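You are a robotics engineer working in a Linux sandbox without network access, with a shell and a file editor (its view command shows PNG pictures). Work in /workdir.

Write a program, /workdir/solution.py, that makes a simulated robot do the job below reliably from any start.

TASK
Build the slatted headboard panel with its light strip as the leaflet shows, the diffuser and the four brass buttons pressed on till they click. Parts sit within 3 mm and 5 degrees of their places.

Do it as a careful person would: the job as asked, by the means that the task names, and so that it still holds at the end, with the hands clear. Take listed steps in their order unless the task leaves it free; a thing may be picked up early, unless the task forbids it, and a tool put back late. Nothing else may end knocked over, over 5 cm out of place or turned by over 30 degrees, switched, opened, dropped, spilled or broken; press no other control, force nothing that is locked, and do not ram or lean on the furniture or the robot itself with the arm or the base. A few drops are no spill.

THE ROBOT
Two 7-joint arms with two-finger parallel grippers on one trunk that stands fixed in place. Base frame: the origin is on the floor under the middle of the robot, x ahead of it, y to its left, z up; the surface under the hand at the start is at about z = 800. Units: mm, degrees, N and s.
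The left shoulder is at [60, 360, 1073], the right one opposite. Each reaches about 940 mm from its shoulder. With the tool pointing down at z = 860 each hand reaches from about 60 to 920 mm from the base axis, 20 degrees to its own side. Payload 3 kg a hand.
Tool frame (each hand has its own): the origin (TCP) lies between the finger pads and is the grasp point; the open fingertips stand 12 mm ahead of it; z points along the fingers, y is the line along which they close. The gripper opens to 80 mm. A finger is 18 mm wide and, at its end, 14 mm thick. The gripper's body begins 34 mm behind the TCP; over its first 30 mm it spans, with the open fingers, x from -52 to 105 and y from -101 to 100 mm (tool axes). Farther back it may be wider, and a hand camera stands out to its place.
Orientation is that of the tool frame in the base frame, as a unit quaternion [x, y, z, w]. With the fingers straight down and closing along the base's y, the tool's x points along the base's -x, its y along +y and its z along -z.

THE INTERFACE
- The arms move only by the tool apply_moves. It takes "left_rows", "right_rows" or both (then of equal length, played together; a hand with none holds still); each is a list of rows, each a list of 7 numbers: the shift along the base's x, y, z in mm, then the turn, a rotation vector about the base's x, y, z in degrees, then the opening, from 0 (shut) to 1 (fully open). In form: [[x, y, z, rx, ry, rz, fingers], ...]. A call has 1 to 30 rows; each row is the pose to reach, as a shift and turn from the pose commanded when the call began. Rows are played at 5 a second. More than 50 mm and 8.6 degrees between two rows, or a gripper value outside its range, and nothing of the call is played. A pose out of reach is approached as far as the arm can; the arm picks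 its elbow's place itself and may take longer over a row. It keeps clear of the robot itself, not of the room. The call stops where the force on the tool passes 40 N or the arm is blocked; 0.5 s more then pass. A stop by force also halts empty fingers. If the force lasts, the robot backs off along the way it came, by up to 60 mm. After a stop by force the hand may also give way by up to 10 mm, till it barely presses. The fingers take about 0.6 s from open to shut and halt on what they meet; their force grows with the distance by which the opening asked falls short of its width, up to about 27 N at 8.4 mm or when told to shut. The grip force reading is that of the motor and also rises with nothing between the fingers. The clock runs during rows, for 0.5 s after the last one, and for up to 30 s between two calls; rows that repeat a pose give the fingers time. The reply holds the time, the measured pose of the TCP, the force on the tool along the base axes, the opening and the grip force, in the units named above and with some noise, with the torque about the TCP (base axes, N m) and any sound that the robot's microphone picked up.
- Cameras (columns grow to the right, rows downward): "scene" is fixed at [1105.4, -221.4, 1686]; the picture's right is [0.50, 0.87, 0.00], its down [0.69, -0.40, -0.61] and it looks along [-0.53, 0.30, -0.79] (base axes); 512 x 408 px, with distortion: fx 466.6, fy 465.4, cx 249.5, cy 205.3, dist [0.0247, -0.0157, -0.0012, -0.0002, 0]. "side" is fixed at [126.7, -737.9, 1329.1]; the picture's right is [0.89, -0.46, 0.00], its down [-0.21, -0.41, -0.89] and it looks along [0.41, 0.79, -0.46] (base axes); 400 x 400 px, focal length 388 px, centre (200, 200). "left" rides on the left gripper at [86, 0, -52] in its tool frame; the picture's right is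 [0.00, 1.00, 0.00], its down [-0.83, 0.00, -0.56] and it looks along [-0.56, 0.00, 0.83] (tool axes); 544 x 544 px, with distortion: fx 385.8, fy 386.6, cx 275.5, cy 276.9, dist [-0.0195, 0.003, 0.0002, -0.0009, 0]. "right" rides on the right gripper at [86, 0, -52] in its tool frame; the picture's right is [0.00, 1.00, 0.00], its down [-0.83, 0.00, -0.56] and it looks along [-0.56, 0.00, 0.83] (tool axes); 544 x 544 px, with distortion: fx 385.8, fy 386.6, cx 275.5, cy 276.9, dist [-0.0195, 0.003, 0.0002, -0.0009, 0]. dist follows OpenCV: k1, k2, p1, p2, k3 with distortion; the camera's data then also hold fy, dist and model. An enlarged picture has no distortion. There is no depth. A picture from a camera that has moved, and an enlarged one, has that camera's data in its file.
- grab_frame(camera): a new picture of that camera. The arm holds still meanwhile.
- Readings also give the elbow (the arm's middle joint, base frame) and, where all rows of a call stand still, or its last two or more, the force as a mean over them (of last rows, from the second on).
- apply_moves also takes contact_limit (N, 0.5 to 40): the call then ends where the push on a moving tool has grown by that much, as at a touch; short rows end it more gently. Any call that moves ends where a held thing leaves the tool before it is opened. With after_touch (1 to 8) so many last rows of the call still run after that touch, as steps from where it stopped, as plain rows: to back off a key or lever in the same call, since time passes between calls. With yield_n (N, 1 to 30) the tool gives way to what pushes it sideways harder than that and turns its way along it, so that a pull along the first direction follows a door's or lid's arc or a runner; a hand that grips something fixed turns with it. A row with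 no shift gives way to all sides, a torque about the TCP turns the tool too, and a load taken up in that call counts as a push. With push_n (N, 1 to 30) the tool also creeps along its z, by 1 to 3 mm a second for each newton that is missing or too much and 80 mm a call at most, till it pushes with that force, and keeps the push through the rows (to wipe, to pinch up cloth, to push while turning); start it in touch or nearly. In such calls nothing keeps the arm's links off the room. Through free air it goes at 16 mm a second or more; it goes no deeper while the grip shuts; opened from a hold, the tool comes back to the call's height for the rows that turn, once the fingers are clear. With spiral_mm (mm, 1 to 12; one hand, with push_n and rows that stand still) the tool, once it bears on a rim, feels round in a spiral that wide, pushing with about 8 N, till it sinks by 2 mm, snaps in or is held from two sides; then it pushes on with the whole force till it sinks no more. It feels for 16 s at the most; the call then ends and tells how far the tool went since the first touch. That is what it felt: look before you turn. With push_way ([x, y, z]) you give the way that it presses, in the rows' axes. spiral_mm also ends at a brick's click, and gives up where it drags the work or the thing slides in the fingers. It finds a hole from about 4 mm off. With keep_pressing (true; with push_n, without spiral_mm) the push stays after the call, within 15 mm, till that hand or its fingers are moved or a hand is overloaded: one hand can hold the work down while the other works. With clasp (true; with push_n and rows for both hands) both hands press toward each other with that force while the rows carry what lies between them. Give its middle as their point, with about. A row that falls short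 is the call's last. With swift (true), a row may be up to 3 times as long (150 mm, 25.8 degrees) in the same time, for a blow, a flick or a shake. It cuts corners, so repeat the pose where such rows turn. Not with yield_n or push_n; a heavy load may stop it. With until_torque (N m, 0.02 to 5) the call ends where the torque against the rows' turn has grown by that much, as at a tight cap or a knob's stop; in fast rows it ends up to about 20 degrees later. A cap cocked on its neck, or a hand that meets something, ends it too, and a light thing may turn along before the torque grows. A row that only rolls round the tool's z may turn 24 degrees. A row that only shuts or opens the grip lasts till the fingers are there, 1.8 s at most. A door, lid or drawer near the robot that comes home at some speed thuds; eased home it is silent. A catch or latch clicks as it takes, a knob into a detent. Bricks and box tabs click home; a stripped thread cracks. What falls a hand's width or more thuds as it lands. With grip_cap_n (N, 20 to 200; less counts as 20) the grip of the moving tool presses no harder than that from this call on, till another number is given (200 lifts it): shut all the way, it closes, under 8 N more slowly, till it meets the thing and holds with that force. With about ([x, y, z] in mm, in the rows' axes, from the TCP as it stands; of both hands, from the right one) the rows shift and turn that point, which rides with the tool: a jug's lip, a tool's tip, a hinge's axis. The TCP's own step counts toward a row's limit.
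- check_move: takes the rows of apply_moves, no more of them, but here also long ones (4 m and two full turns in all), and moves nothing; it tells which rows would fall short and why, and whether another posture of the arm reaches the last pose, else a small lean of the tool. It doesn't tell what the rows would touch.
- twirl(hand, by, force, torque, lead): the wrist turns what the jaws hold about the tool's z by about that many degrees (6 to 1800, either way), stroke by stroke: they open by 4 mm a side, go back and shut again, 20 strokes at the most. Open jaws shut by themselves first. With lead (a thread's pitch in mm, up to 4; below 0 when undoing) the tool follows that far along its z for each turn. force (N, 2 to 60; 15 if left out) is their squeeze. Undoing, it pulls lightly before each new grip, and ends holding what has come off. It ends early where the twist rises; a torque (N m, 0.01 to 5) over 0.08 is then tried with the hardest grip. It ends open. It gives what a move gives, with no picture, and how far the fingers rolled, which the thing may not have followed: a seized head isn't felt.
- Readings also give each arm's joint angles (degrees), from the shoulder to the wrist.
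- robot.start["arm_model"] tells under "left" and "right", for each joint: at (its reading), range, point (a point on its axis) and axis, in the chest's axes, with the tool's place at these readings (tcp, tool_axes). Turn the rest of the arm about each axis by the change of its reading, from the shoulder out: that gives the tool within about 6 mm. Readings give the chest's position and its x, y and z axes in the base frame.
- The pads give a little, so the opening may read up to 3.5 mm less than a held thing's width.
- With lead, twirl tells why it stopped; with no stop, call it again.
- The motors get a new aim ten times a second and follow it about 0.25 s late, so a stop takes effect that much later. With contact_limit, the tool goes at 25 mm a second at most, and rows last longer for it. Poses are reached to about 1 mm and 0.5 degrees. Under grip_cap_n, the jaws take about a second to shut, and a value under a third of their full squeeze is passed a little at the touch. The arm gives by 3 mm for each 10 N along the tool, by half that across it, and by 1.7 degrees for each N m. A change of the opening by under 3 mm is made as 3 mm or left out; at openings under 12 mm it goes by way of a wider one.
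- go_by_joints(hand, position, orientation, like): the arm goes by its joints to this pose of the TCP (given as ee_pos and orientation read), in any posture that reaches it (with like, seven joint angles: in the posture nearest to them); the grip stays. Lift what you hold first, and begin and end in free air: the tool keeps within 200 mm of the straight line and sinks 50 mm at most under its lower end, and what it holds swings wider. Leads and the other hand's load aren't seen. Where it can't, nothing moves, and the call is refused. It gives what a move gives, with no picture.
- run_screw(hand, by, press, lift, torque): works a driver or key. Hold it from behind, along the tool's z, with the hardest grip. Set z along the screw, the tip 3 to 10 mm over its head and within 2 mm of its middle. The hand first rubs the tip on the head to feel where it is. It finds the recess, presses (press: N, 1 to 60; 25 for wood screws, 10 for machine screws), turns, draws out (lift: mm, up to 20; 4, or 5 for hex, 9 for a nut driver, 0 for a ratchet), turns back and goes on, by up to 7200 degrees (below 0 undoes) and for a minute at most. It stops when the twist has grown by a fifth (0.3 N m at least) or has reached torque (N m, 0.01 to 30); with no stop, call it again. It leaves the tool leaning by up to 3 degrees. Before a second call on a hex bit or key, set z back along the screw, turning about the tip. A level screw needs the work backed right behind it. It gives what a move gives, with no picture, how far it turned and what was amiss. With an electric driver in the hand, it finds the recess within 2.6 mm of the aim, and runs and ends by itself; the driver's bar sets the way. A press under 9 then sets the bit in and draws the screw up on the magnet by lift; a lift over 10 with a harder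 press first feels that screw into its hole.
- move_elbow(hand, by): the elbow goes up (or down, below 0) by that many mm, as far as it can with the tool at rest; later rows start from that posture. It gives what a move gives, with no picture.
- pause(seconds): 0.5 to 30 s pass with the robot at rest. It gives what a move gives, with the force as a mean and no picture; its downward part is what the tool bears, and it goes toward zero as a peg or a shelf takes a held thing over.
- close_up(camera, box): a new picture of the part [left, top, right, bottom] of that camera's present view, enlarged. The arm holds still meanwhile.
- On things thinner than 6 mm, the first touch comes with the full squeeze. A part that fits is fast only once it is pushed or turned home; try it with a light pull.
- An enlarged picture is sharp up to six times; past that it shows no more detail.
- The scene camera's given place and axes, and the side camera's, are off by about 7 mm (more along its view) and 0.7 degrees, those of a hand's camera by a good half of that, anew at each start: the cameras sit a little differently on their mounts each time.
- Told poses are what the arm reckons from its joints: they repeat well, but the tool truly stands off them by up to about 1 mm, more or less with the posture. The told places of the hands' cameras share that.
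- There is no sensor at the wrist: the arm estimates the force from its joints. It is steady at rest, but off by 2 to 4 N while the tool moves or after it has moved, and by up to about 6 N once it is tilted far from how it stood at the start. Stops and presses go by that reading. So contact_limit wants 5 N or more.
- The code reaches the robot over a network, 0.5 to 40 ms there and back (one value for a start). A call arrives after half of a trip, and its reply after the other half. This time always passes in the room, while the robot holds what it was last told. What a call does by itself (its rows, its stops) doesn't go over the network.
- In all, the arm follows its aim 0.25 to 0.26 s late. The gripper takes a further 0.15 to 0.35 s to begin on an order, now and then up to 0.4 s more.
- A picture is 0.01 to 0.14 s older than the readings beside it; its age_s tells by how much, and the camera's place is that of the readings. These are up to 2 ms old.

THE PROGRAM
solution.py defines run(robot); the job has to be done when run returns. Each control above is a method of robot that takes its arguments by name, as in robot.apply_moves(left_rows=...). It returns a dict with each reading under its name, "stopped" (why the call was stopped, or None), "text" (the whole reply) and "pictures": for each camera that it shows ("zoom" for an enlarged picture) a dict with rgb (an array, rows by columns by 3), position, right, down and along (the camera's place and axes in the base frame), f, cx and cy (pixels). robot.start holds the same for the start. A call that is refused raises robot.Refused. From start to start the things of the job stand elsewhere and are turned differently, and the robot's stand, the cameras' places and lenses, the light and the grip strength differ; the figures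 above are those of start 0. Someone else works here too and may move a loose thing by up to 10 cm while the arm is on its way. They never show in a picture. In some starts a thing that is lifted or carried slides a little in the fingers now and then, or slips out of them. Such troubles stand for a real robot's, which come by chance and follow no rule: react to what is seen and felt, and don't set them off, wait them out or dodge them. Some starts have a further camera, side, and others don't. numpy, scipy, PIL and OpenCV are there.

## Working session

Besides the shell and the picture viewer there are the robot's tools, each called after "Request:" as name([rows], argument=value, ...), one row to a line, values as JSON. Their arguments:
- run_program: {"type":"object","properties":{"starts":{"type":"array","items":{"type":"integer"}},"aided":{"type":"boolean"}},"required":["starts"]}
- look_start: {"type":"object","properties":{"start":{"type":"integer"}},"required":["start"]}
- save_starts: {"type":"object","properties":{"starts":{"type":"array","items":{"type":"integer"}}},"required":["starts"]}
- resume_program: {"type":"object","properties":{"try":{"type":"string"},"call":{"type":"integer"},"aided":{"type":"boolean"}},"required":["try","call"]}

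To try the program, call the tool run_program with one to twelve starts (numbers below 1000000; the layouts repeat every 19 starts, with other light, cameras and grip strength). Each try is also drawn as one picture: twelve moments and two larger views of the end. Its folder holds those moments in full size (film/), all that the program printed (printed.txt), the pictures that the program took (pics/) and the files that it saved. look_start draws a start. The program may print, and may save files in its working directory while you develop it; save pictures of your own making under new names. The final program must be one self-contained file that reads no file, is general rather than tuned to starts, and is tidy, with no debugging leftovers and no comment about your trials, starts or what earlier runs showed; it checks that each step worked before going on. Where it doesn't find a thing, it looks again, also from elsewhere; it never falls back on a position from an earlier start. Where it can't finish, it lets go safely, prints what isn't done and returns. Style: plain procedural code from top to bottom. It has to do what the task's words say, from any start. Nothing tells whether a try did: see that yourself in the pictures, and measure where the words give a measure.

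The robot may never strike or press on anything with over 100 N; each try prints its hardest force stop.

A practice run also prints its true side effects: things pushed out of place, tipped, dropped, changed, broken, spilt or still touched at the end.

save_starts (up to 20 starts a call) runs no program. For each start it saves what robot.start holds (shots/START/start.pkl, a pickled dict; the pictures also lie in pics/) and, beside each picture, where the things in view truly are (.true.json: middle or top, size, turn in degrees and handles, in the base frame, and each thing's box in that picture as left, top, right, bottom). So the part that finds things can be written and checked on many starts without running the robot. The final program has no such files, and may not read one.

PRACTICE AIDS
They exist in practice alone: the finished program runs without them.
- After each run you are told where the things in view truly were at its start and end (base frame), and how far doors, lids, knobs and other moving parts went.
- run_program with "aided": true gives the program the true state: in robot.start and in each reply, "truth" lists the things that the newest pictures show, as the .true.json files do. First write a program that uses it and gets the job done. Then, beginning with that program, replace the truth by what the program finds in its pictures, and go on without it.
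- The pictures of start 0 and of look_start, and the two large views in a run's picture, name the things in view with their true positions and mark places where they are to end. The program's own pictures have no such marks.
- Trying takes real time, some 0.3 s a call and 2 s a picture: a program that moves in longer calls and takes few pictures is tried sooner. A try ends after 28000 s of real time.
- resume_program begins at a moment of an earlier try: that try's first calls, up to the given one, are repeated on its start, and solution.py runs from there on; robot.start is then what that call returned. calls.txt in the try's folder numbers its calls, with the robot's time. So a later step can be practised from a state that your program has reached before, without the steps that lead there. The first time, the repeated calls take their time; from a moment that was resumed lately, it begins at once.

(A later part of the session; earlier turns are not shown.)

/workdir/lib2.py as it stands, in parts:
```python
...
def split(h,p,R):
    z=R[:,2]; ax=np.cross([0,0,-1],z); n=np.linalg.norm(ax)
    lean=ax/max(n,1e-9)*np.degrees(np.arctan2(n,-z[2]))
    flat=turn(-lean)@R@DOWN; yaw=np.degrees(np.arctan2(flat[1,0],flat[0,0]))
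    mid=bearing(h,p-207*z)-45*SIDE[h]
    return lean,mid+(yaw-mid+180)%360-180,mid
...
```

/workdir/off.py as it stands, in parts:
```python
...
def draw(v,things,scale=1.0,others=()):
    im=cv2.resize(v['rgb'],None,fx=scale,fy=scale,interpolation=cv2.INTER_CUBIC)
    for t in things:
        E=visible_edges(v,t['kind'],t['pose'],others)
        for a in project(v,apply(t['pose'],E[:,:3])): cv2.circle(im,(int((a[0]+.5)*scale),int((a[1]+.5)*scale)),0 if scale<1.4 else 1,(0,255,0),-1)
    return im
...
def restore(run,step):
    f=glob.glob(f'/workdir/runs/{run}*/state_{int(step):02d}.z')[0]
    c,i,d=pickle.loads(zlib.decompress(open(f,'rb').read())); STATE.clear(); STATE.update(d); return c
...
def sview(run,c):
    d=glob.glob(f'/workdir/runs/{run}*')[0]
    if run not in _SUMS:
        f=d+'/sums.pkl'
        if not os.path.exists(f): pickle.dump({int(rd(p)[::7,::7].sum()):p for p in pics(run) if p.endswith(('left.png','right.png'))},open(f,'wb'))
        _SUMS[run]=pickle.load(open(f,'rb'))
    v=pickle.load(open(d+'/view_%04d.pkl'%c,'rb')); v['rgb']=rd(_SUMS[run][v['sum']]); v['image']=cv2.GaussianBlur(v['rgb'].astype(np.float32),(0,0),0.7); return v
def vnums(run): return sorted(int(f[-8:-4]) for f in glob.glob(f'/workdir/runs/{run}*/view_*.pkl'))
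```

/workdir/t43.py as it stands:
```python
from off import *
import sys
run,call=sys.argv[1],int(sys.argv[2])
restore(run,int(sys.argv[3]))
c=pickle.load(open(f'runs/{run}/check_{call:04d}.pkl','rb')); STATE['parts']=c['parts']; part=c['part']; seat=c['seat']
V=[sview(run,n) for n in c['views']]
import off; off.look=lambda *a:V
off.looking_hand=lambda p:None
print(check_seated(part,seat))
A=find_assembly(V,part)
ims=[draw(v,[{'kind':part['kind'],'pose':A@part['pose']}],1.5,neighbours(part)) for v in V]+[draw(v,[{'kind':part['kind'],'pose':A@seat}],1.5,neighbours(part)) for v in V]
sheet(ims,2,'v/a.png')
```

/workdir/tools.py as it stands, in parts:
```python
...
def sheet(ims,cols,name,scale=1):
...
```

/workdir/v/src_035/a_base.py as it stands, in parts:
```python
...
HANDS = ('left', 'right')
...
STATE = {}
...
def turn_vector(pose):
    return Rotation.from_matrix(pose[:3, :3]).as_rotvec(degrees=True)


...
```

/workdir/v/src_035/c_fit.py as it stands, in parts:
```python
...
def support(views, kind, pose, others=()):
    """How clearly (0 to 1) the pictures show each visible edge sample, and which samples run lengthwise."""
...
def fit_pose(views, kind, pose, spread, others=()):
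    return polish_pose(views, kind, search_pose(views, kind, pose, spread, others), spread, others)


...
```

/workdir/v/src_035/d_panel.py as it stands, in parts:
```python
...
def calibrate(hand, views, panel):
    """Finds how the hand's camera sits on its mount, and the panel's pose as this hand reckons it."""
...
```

View /workdir/v/a.png

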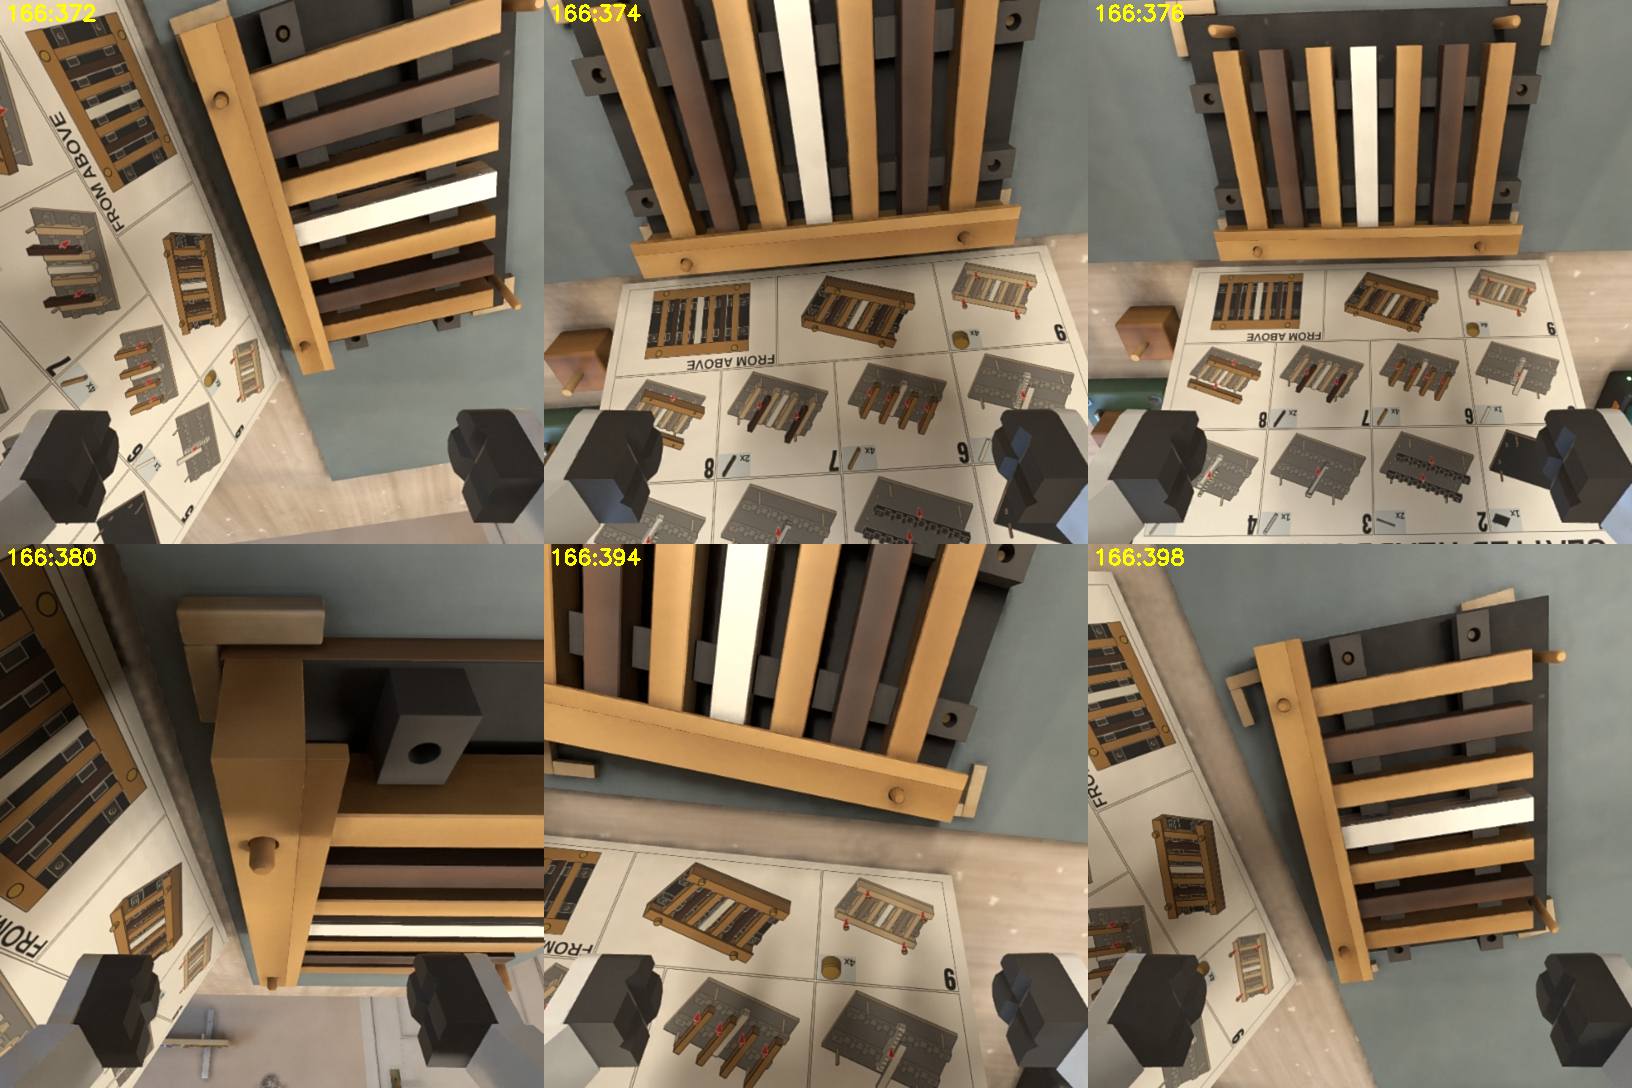

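```bash
cd /workdir; export OMP_NUM_THREADS=1; python - <<'EOF'
import glob,re,numpy as np
np.set_printoptions(precision=1,suppress=True,linewidth=200)
R=[]
for f in sorted(glob.glob('runs/0[23]*/log.txt')):
    L=open(f).read()
    c=re.findall(r'calibrated (\w+) \d \[(.*?)\] ([\d.]+)',L)
    if len(c)!=2: continue
    a,b=[np.array(x[1].split(),float) for x in c]
    s=np.array([x.split() for x in re.findall(r'seated rail \[(.*?)\]',L)],float)
    o=re.findall(r'seated rail .* ([\d.]+)\n',L)
    print(f.split('/')[1][:3],f.split('/')[1][-3:],'%5.1f %5.1f | %5.1f %5.1f | %5.1f %5.1f'%(a[2],b[2],a[8],b[8],*(b-a)[6:8]),c[0][2],c[1][2],s[:,2] if len(s) else '',o)
EOF
grep -E "lowered|seated|pick" runs/035_start166/log.txt | cut -c1-150 | head -50
```

```text
021 120   1.3   1.9 |  -0.4  -0.8 |  -0.6  -1.0 0.24 0.27  []
021 121  -3.8  -2.7 |   0.0   0.9 |  -0.3  -0.6 0.17 0.17 [0.1 0.1] ['0.83', '1.0']
021 122   1.4  -1.4 |   0.5   0.6 |   0.2   0.5 0.15 0.17 [-0.2  0.2] ['1.26', '1.2']
021 123   2.8   3.5 |  -0.9   1.1 |   0.4  -0.3 0.24 0.13 [-0.7 -0. ] ['2.12', '1.36']
021 124   0.5   0.6 |   0.0   1.2 |   0.8  -0.1 0.16 0.15  []
021 125  -2.5  -0.8 |  -0.5  -0.5 |  -0.6   0.2 0.15 0.18 [0.8 0.4] ['1.47', '1.24']
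021 126  -6.0  -7.9 |  -1.2   2.3 |   0.2   0.4 0.23 0.16 [-0.7 -1.2] ['1.04', '1.48']
021 127  -6.1  -3.5 |  -0.4   0.4 |  -0.5   0.4 0.17 0.16  []
021 128   7.8  -1.5 |  -0.1  -0.2 |  -0.8  -0.1 0.16 0.15 [-0.  -0.6] ['0.96', '1.23']
021 129  -6.0   5.3 |  -0.3   0.2 |  -0.9  -0.1 0.23 0.14  []
021 130  -1.1   1.6 |  -0.6  -1.3 |   0.1  -0.8 0.17 0.13 [0.1 0.4] ['1.53', '0.95']
021 132   1.2  -1.8 |  -0.5  -1.0 |   0.5  -0.5 0.15 0.15 [0.6 0.3] ['1.29', '1.2']
028 133  -4.3  -0.6 |  -0.3   0.7 |  -0.7   0.3 0.19 0.16 [0.4 0.1] ['1.81', '1.66']
028 134  -2.2  -2.9 |  -0.6  -0.4 |   0.2  -0.3 0.18 0.21 [0.4 0.1] ['1.38', '1.41']
028 135   6.7  -3.9 |  -0.2  -0.1 |  -0.1   0.7 0.14 0.15 [0.2 0.5] ['0.99', '1.66']
028 136   3.5   2.2 |  -0.0  -0.2 |   0.1  -0.1 0.19 0.13 [0.4 0.5] ['0.84', '2.09']
028 137   1.0  -6.0 |  -0.6   0.8 |  -0.8   0.1 0.16 0.19 [0.3 0.3] ['0.85', '0.89']
028 138  -1.8   4.4 |  -0.5   0.8 |   0.5   0.0 0.21 0.14 [0.  0.3] ['0.55', '0.82']
028 139   4.0  -0.6 |   0.1   0.8 |  -0.1  -0.1 0.18 0.15 [0.2 1.4] ['1.51', '1.95']
028 140  -4.2  -1.3 |  -0.2   1.6 |   1.2   0.6 0.22 0.15  []
028 141  -2.1  -5.9 |  -0.2  -0.3 |  -0.2   0.4 0.18 0.21 [-0.1 -0.1] ['1.06', '1.24']
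028 142  -2.6   5.5 |   0.7  -1.1 |  -0.7   1.1 0.2 0.17 [1.  0.4] ['1.72', '1.84']
028 143   0.9   9.3 |   0.7   1.2 |   0.2  -0.1 0.14 0.13 [-0.1  1.1] ['0.78', '1.59']
028 144   4.6   3.0 |  -0.4  -0.0 |  -0.4   0.6 0.18 0.18 [0.3 0.5] ['0.87', '1.67']
032 140  -4.4  -0.6 |  -0.1   0.8 |   1.1   0.8 0.21 0.14 [-0.1  0.7] ['1.05', '1.27']
032 145   9.0   0.7 |  -0.2   0.4 |  -0.4   1.2 0.15 0.15  []
032 146  -3.5  -3.4 |   0.0   1.1 |  -0.1   0.3 0.14 0.13 [-0.2 -0.2] ['1.2', '0.82']
032 147  -6.5   4.1 |  -0.5   0.5 |  -1.1  -0.8 0.21 0.22 [ 0.4 -0. ] ['2.38', '1.17']
032 148  -7.0   3.2 |   0.3   0.1 |  -0.2   0.1 0.17 0.16 [-0.1  0.4] ['0.87', '1.41']
032 149   2.8  -3.9 |   0.1   0.0 |  -0.5  -0.5 0.19 0.16 [0.1 0.4] ['1.6', '1.12']
032 150 -11.5  -7.0 |  -0.1  -1.0 |  -1.4   0.3 0.24 0.25  []
032 151   2.0  -3.5 |  -0.5   0.4 |  -0.5   0.6 0.15 0.15 [0.3 0.2] ['1.12', '1.28']
032 152  -6.3  -5.3 |  -1.3   1.1 |  -1.4  -0.9 0.19 0.23 [-0.5  0.1] ['0.92', '0.64']
032 153  -1.4   1.5 |  -0.5   0.7 |   1.6  -0.4 0.12 0.13 [0.1 0.1] ['0.96', '1.48']
032 154   2.9  -8.0 |  -1.1   1.0 |  -0.7  -0.4 0.15 0.2 [-0.  -1.4] ['0.76', '1.77']
032 155  -1.1  -9.2 |  -1.3  -0.2 |   1.4  -0.7 0.24 0.16 [0.7 0.7] ['1.32', '0.94']
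033 145   8.6   0.7 |   0.3   0.4 |  -0.4   1.2 0.15 0.14 [0.4 0.2] ['1.2', '0.98']
033 146  -3.9  -4.0 |   0.4   1.8 |  -0.1   0.3 0.14 0.13 [-0.6  0.1] ['1.09', '0.71']
033 150 -11.3  -7.3 |  -0.4  -0.4 |  -1.4   0.3 0.24 0.26 [0.1 0.6] ['1.17', '1.31']
033 153  -1.3   1.1 |  -0.6   1.0 |   1.5  -0.3 0.14 0.14 [0.1 0.1] ['1.21', '0.83']
033 156   1.4  -1.0 |   0.4   0.1 |   0.4   1.0 0.16 0.15 [0.4 0.3] ['1.15', '1.05']
033 157  -3.4   6.5 |  -0.1  -1.1 |  -0.5   0.7 0.15 0.15 [0.  0.2] ['0.86', '0.67']
033 158  -0.7  -1.8 |  -0.7   0.7 |  -0.6   0.7 0.15 0.3 [-0.1 -0.8] ['1.34', '1.27']
033 159   2.8   5.7 |   0.1   0.1 |   0.4  -0.3 0.16 0.12 [-0.3 -0.1] ['0.76', '0.91']
033 160  -6.8   6.0 |  -0.0   1.2 |  -0.9   0.8 0.17 0.24  []
033 161  -0.6   4.8 |   0.2   1.6 |  -0.8  -0.8 0.16 0.24 [-0.1  0.8] ['0.89', '1.59']
033 162  -0.6  -5.9 |  -0.0   0.9 |  -0.6   0.8 0.27 0.15 [0.  0.6] ['1.23', '1.67']
033 163  -3.2   3.4 |  -1.0  -0.4 |   0.2   0.4 0.14 0.15  []
035 131  -4.2   9.8 |   0.1  -0.7 |   0.5   0.8 0.18 0.15 [ 0.1 -0.1] ['0.98', '0.52']
035 164   5.7   2.5 |  -0.3   0.8 |   0.0   0.2 0.24 0.15 [0.  0.1] ['0.87', '1.06']
035 165   7.0   7.4 |   0.2  -0.1 |   0.4  -0.4 0.16 0.13 [-0.2  0.1] ['0.82', '0.98']
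035 166  -9.0  11.6 |  -3.7   0.4 |   2.4  -0.5 0.25 0.2 [3.4 3.8] ['5.98', '5.29']
035 167  -3.6  -4.1 |   0.3  -0.4 |   0.1   1.0 0.17 0.19 [0.9 1.5] ['1.87', '2.51']
035 168  -2.6  -2.8 |  -0.3  -0.0 |  -0.1   0.6 0.21 0.15 [0.3 0.1] ['1.14', '1.09']
035 169  -2.5  -1.4 |   0.1   0.3 |   0.2  -0.7 0.13 0.14 [0.1 0.4] ['0.96', '1.47']
035 170  -5.6   3.7 |  -1.0  -0.4 |   0.4  -0.2 0.19 0.18 [-0.   0.6] ['0.65', '1.68']
035 171   3.6  -0.4 |   0.2   1.1 |  -0.5  -0.1 0.17 0.16 [ 0.5 -0.4] ['1.28', '0.71']
035 172   6.0  -0.8 |  -1.2   0.4 |  -0.4   0.5 0.18 0.17 [ 0.2 -0.1] ['1.46', '0.44']
035 173  -4.6  -0.9 |  -0.9  -0.1 |  -0.3   0.1 0.16 0.15 [ 0.3 -0. ] ['1.0', '0.45']
035 174   0.8 -10.7 |   0.2   0.3 |  -0.5   2.1 0.2 0.15 [-0.2  0.4] ['0.37', '1.29']
[53] pick batten right cost 0.7 leeway 16 hold [-18.   0.   5.] pitch 0.0 fix [ 1.28 -0.43 -1.47] 0.38 support 0.84 392
[66]   lowered [-0.01  0.62  0.66] [-1.2, -0.9, 6.5] False
[72]   seated batten [-1.15  0.68  2.38] [-0.48 -1.06 -0.04] 0.79 4.15
[81]   seated batten [-1.16  0.54  2.12] [-0.45 -0.99 -0.05] 0.8 3.81
[87] pick batten right cost 12.14 leeway 9 hold [-18.  -0.   9.] pitch 0.0 fix [ 1.46 -0.05 -1.68] 0.43 support 0.87 408
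[101]   lowered [0.31 0.17 1.22] [-1.7, -1.6, 9.0] False
[107]   seated batten [ 0.39 -0.19  0.89] [-0.18 -0.47 -0.13] 0.8 1.48
[114] pick channel left cost 2.86 leeway 16 hold [-8. -0.  9.] pitch 0.0 fix [-1.1  -2.4  -1.32] 0.4 support 0.91 178
[128]   lowered [ 0.5  -0.17  0.21] [-0.5, 0.7, 4.9] False
[134]   seated channel [-0.06  0.07  1.91] [-0.19 -0.05  0.02] 0.85 2.02
[140] pick strip left cost 7.83 leeway 16 hold [-2.02  0.   14.3 ] pitch 12.0 fix [ 0.81 -1.96 -0.04] 0.27 support 0.13 123
[147] pick strip right cost 15.03 leeway 9 hold [-28.    0.   12.8] pitch 0.0 fix [0.23 2.55 1.3 ] 0.33 support 0.97 131
[159]   lowered [0.31 0.35 0.78] [-0.3, -3.6, 6.9] False
[165]   seated strip [-0.18  0.22  0.91] [1.24 0.28 0.14] 0.83 1.39
[172] pick diffuser left cost 7.56 leeway 16 hold [-8.   0.   9.5] pitch 0.0 fix [-0.36 -2.69 -1.01] 0.38 support 1.0 76
[186]   lowered [ 0.21 -0.24  0.81] [0.1, 0.8, 6.6] False
[200] pick oak slat left cost 1.83 leeway 16 hold [-8.   0.  13.5] pitch 0.0 fix [-1.33  0.03  0.85] 0.53 support 0.95 75
[214]   lowered [ 0.24 -0.11  0.21] [-0.2, 0.4, 3.4] False
[220]   seated oak slat [-0.53  0.98  1.52] [-2.   -0.13  0.24] 0.91 2.77
[226] pick oak slat left cost 2.65 leeway 16 hold [-8.  -0.  13.5] pitch 0.0 fix [-1.31 -0.42  0.36] 0.12 support 0.88 75
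[240]   lowered [-0.26 -0.53  0.22] [1.5, 1.6, 3.9] False
[246]   seated oak slat [-0.37 -0.94  0.28] [-3.42 -0.12  0.04] 0.94 1.99
[253] pick oak slat right cost 7.55 leeway 16 hold [-8.   0.  13.5] pitch 0.0 fix [0.38 1.79 0.54] 0.46 support 0.94 75
[265]   lowered [ 0.14 -0.55  0.1 ] [-1.2, -3.1, 5.3] False
[271]   seated oak slat [-0.45  0.48 -0.22] [ 2.65 -0.48 -0.13] 0.91 1.35
[278] pick oak slat left cost 10.46 leeway 16 hold [-17.4    0.    19.14] pitch 12.0 fix [ 0.7   0.28 -0.77] 0.66 support 0.83 93
[291]   lowered [-0.13  0.05  0.38] [-0.2, 0.2, 6.9] False
[297]   seated oak slat [-0.26  0.41  0.49] [ 0.95 -0.02 -0.07] 0.83 0.99
[303] pick walnut slat left cost 1.79 leeway 16 hold [-8.   0.  13.5] pitch 0.0 fix [-1.22 -1.08  0.57] 0.52 support 0.91 75
[317]   lowered [ 0.16 -0.42  0.66] [0.5, 0.5, 4.6] False
[323]   seated walnut slat [-0.07 -0.01  1.34] [-0.89 -0.61  0.48] 0.77 2.5
[330] pick walnut slat right cost 7.6 leeway 16 hold [-8.   0.  13.5] pitch 0.0 fix [0.24 1.67 0.61] 0.43 support 0.86 75
[344]   lowered [0.39 0.19 0.19] [1.2, -0.7, 3.3] False
[350]   seated walnut slat [-0.14  0.5  -0.79] [-0.22 -0.72 -0.25] 0.82 0.96
[356] pick rail right cost 0.85 leeway 16 hold [-40.   0.  19.] pitch 0.0 fix [ 0.92 -0.31 -1.47] 0.36 support 0.92 99
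[368]   lowered [ 0.14 -0.03 -1.54] [-1.4, 1.7, 0.3] False
[374]   seated rail [-2.35 -2.49  3.38] [-0.29 -0.57 -0.31] 0.87 5.98
[380] pick rail right cost 24.0 leeway 16 hold [-108.14    0.     71.82] pitch 24.0 fix [ 0.41  0.2  -0.7 ] 1.17 support 0.83 140
[412] pick rail right cost 6.45 leeway 16 hold [-42.43   0.    12.05] pitch 12.0 fix [ 0.47 -0.38 -1.78] 0.78 support 0.94 80
[426]   lowered [ 0.44 -0.22 -1.43] [0.1, -0.5, 0.5] False
[432]   seated rail [ 1.93 -0.89  3.77] [-0.37  0.85 -0.22] 0.42 5.29
[485] pick rail left cost 8.0 leeway 16 hold [-54.   -0.   16.8] pitch 90.0 fix [-0.13  0.2  -0.43] 0.16 support 0.51 90
```

```bash
cd /workdir; export OMP_NUM_THREADS=1; python t43.py 035_start166 374 11; sed -n 1,24p src/d_panel.py
```

```text
  assembly [0.61 0.34 0.83] 0.1193268259065398 0.8276323483178214
  seated rail [-2.35 -2.49  3.38] [-0.29 -0.57 -0.31] 0.8742055735141917 5.98272415771388
False
  assembly [0.75 0.25 0.73] 0.07186610044160803 0.8189750458894041
# ---------------------------------------------------------------- the panel and the cameras' mounts

def spot_panel(view, middle):
    """The panel is the dark rectangle with a bright rim. Returns its rough pose, or None."""
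    step, half = 3.0, 420
    image, _, seen = top_view(view, middle, half, step)
    light = np.log(image.mean(2) + 8)
    best_score, best_pose = 0.25, None
    for yaw in range(-90, 90, 3):
        spin = cv2.getRotationMatrix2D((half / step, half / step), -yaw, 1)
        turned, shown = (cv2.warpAffine(layer.astype(np.float32), spin, seen.shape) for layer in (light, seen))
        inner = cv2.blur(turned, (96, 66))
        rough = np.sqrt(np.maximum(cv2.blur(turned ** 2, (96, 66)) - inner ** 2, 0))
        long_rim, short_rim = cv2.blur(turned, (100, 3)), cv2.blur(turned, (3, 70))
        rims = [np.roll(long_rim, away, 0) for away in (-37, 37)] + [np.roll(short_rim, away, 1) for away in (-52, 52)]
        score = (0.5 * np.min(rims, 0) + 0.5 * np.mean(rims, 0) - inner - rough) * (cv2.blur(shown, (104, 74)) > 0.9)
        row, column = np.unravel_index(score.argmax(), score.shape)
        if score.max() > best_score:
            best_score = score.max()
            best_pose = shift(*middle) @ turn(z=yaw) @ shift(row * step - half, column * step - half)
    return best_pose


def calibrate(hand, views, panel):
```

View /workdir/v/a.png

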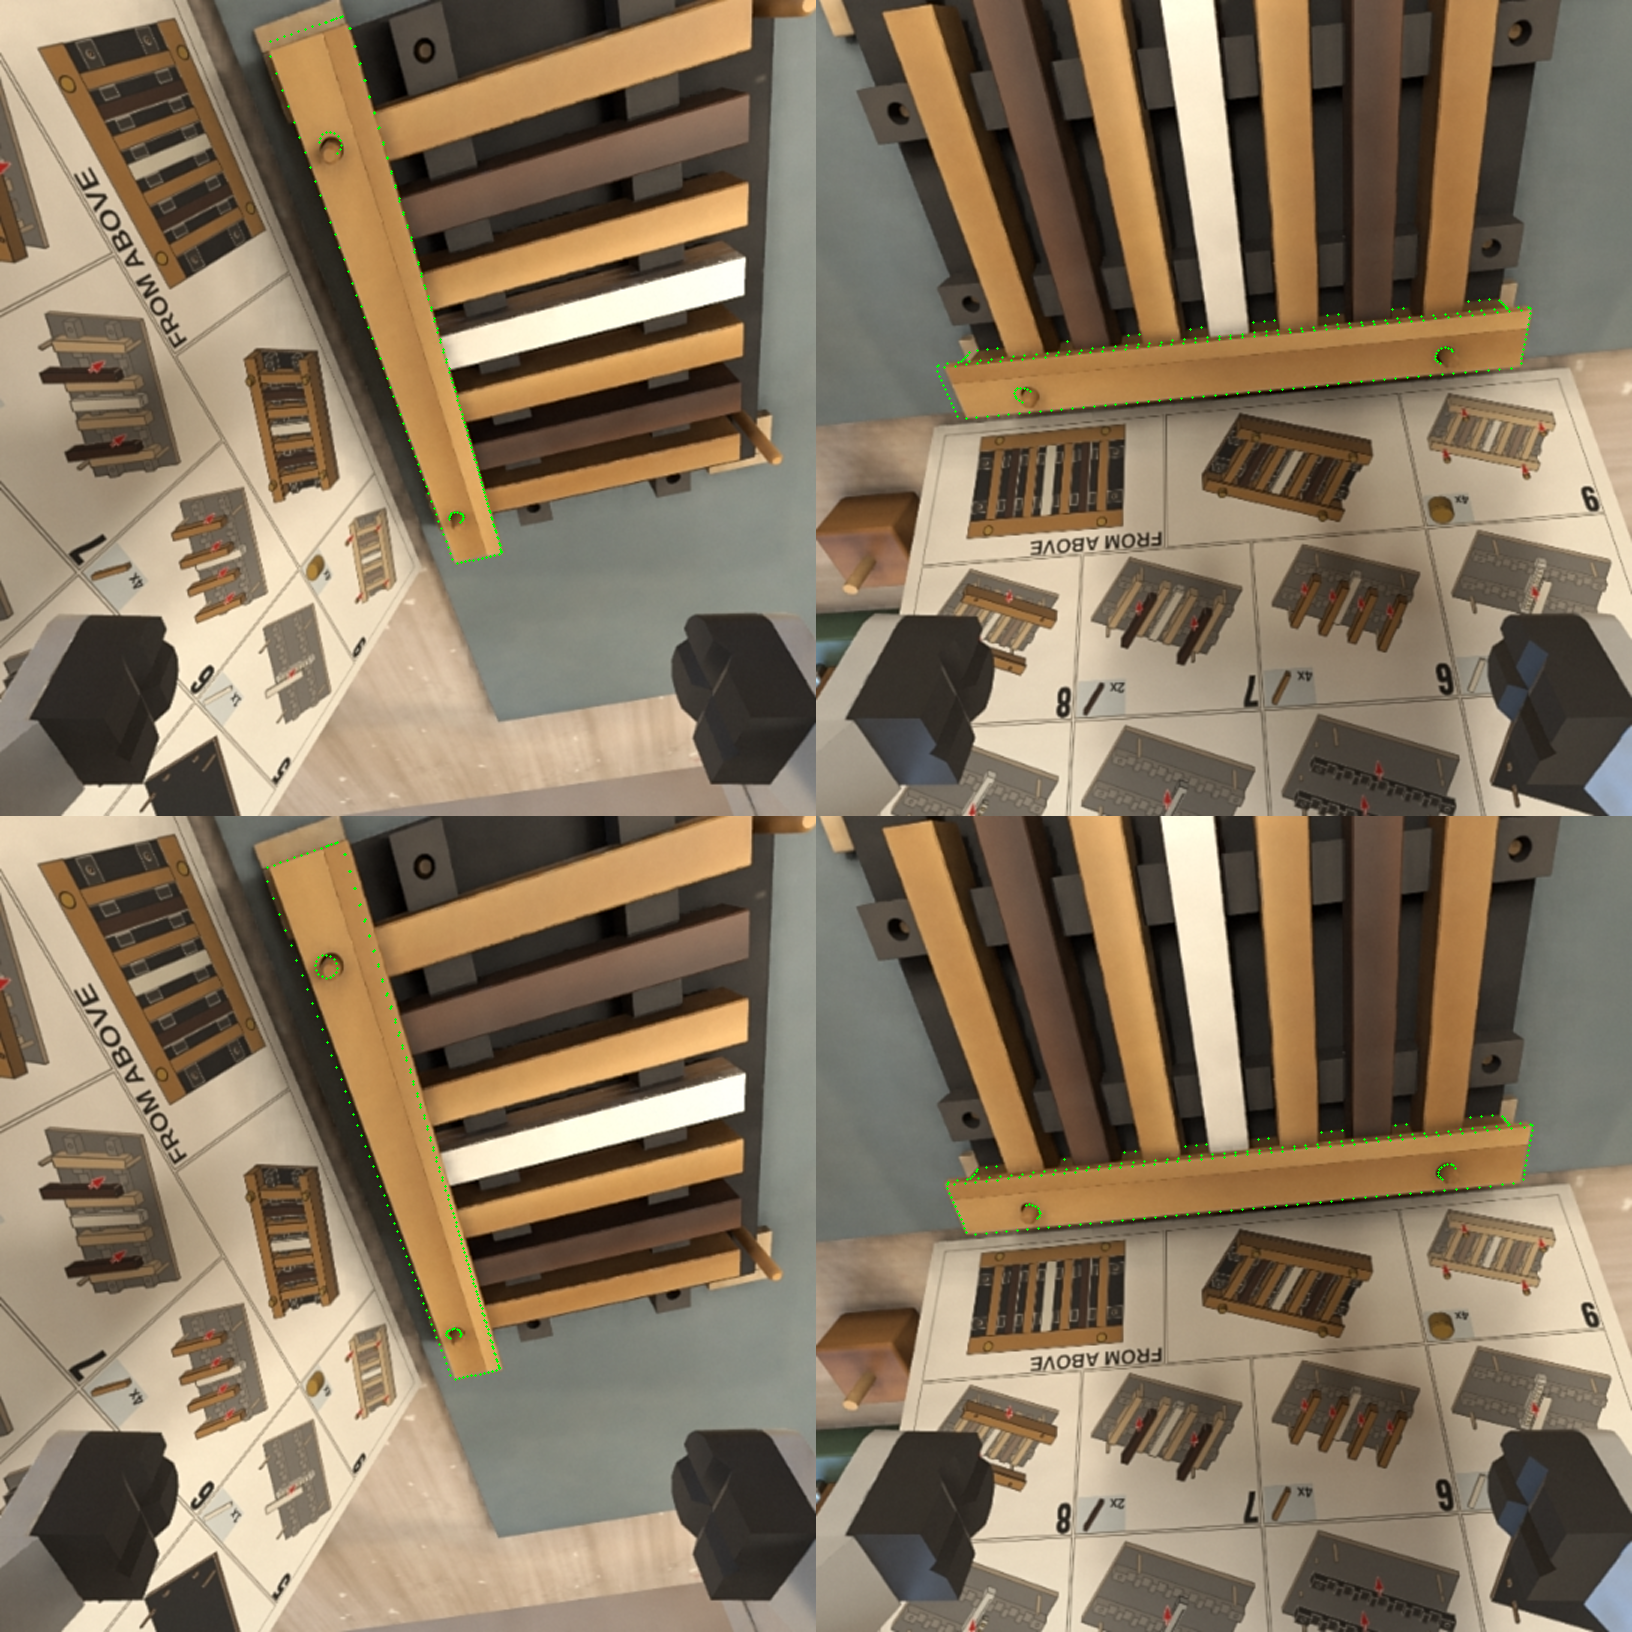

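```bash
cd /workdir; export OMP_NUM_THREADS=1; cat > t53.py <<'EOF'
from off import *
import sys
run=sys.argv[1]; restore(run,0); N=vnums(run); ims=[]
L=open(f'runs/{run}/log.txt').read()
import re
ends=[int(x) for x in re.findall(r'\[(\d+)\] calibrated',L)]
for hand,end in zip(HANDS,ends):
    ns=[n for n in N if n<=end][-5:]; V=[sview(run,n) for n in ns]
    print(hand,ns,[v['hand'] for v in V])
    for v in V:
        p=fit_pose([v],'panel',np.eye(4),(6,6,4,.4,.4,.8)); s=support([v],'panel',p)[0]
        q=fit_pose([v],'panel',p,(6,6,8,.4,.4,.8)); s2=support([v],'panel',q)[0]
        print(p[:3,3],turn_vector(p),len(s),s.mean().round(2),'|',q[:3,3],turn_vector(q),s2.mean().round(2))
        ims.append(draw(v,[{'kind':'panel','pose':p}],1.0))
    P=calibrate(hand,V,np.eye(4)); print(STATE['dbg'][0][:12]); print(STATE['dbg'][0][12:].reshape(-1,6))
    print([support([v],'panel',P)[0].mean().round(2) for v in V])
    P2=calibrate(hand,V,P); print(STATE['dbg'][0][:6],P2[:3,3]); print(STATE['dbg'][0][12:].reshape(-1,6))
    print([support([v],'panel',P2)[0].mean().round(2) for v in V])
sheet(ims,4,'v/a.png')
EOF
python t53.py 035_start166
```

```text
left [8, 10, 12, 14, 16] ['left', 'left', 'left', 'left', 'left']
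[  2.65  -4.31 -12.97] [-0.16  0.38 -0.14] 312 0.92 | [  2.65  -4.31 -12.98] [-0.17  0.37 -0.14] 0.92
[  2.24  -7.06 -11.89] [ 0.2   0.13 -0.16] 322 0.81 | [  4.36  -8.32 -13.18] [ 0.16  0.62 -0.25] 0.87
[ 2.42 -1.12 -7.49] [ 0.28  0.08 -0.07] 292 0.71 | [ -0.16  -6.96 -13.49] [ 0.44  0.33 -0.15] 0.87
[ -1.2   -3.08 -13.27] [ 0.12  0.44 -0.09] 311 0.95 | [ -1.2   -3.09 -13.28] [ 0.14  0.44 -0.08] 0.95
[ -1.67  -4.24 -12.52] [-0.    0.47 -0.04] 295 0.9 | [ -1.51  -4.34 -12.29] [ 0.16  0.65 -0.11] 0.9
[-0.44  1.1  -8.99 -0.37  0.2  -0.15  0.75 -4.45 -3.69  0.    0.01  0.12]
[[ 0.02 -0.12 -0.17  0.   -0.01 -0.04]
 [ 0.14  0.06  0.25 -0.    0.   -0.  ]
 [-0.19 -0.1  -0.11  0.03 -0.02  0.02]
 [-0.11  0.28 -0.07 -0.03 -0.    0.  ]
 [ 0.15 -0.12  0.08  0.    0.03  0.02]]
[np.float64(0.93), np.float64(0.85), np.float64(0.81), np.float64(0.94), np.float64(0.9)]
[ -1.18   1.8  -11.62  -0.46   0.21   0.16] [ 0.92 -5.16 -1.17]
[[-0.1  -0.1   0.19  0.02 -0.04 -0.04]
 [-0.17  0.19 -0.45 -0.04  0.   -0.  ]
 [ 0.16 -0.   -0.04  0.01  0.03  0.03]
 [-0.01 -0.04  0.1   0.01 -0.01  0.01]
 [ 0.12 -0.04  0.17 -0.    0.02  0.01]]
[np.float64(0.92), np.float64(0.87), np.float64(0.87), np.float64(0.95), np.float64(0.91)]
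right [27, 29, 31, 33, 35] ['right', 'right', 'right', 'right', 'right']
[-1.92 -0.44  9.53] [ 0.19 -0.2   0.1 ] 310 0.92 | [-1.92 -0.44  9.52] [ 0.18 -0.21  0.1 ] 0.91
[-5.87 -8.2   8.2 ] [0.29 0.   0.2 ] 310 0.91 | [-5.88 -8.2   8.23] [0.28 0.02 0.2 ] 0.91
[ 6.07 -5.04  2.73] [-0.2   0.22  0.2 ] 284 0.51 | [  0.29 -12.47   9.35] [0.25 0.25 0.07] 0.92
[-1.47 -4.09 11.63] [ 0.28 -0.04  0.01] 281 0.88 | [-1.44 -4.07 11.68] [ 0.24 -0.01  0.03] 0.88
[-1.42 -4.9  10.66] [0.24 0.04 0.04] 289 0.96 | [-1.43 -4.91 10.66] [0.24 0.01 0.05] 0.96
[-1.15  1.97 11.63  0.15 -0.25 -0.    3.11 -4.98  0.37  0.   -0.   -0.01]
[[ 0.37 -0.2  -0.35  0.01  0.03 -0.02]
 [-0.44 -0.09  0.31  0.01 -0.05 -0.  ]
 [ 0.64  0.16  0.37 -0.01  0.07  0.02]
 [-0.2   0.16 -0.09 -0.02 -0.01 -0.01]
 [-0.37 -0.04 -0.21  0.01 -0.04  0.01]]
[np.float64(0.91), np.float64(0.89), np.float64(0.59), np.float64(0.87), np.float64(0.92)]
[-1.88  1.15 11.09  0.18 -0.25 -0.02] [ 2.16 -5.9   0.34]
[[ 0.06  0.14 -0.04 -0.02  0.   -0.02]
 [-0.02 -0.12  0.01  0.   -0.02  0.01]
 [-0.11  0.17 -0.07  0.01 -0.   -0.  ]
 [ 0.03  0.04  0.13 -0.01  0.01 -0.01]
 [ 0.04 -0.22 -0.    0.02  0.01  0.02]]
[np.float64(0.91), np.float64(0.91), np.float64(0.93), np.float64(0.88), np.float64(0.96)]
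```

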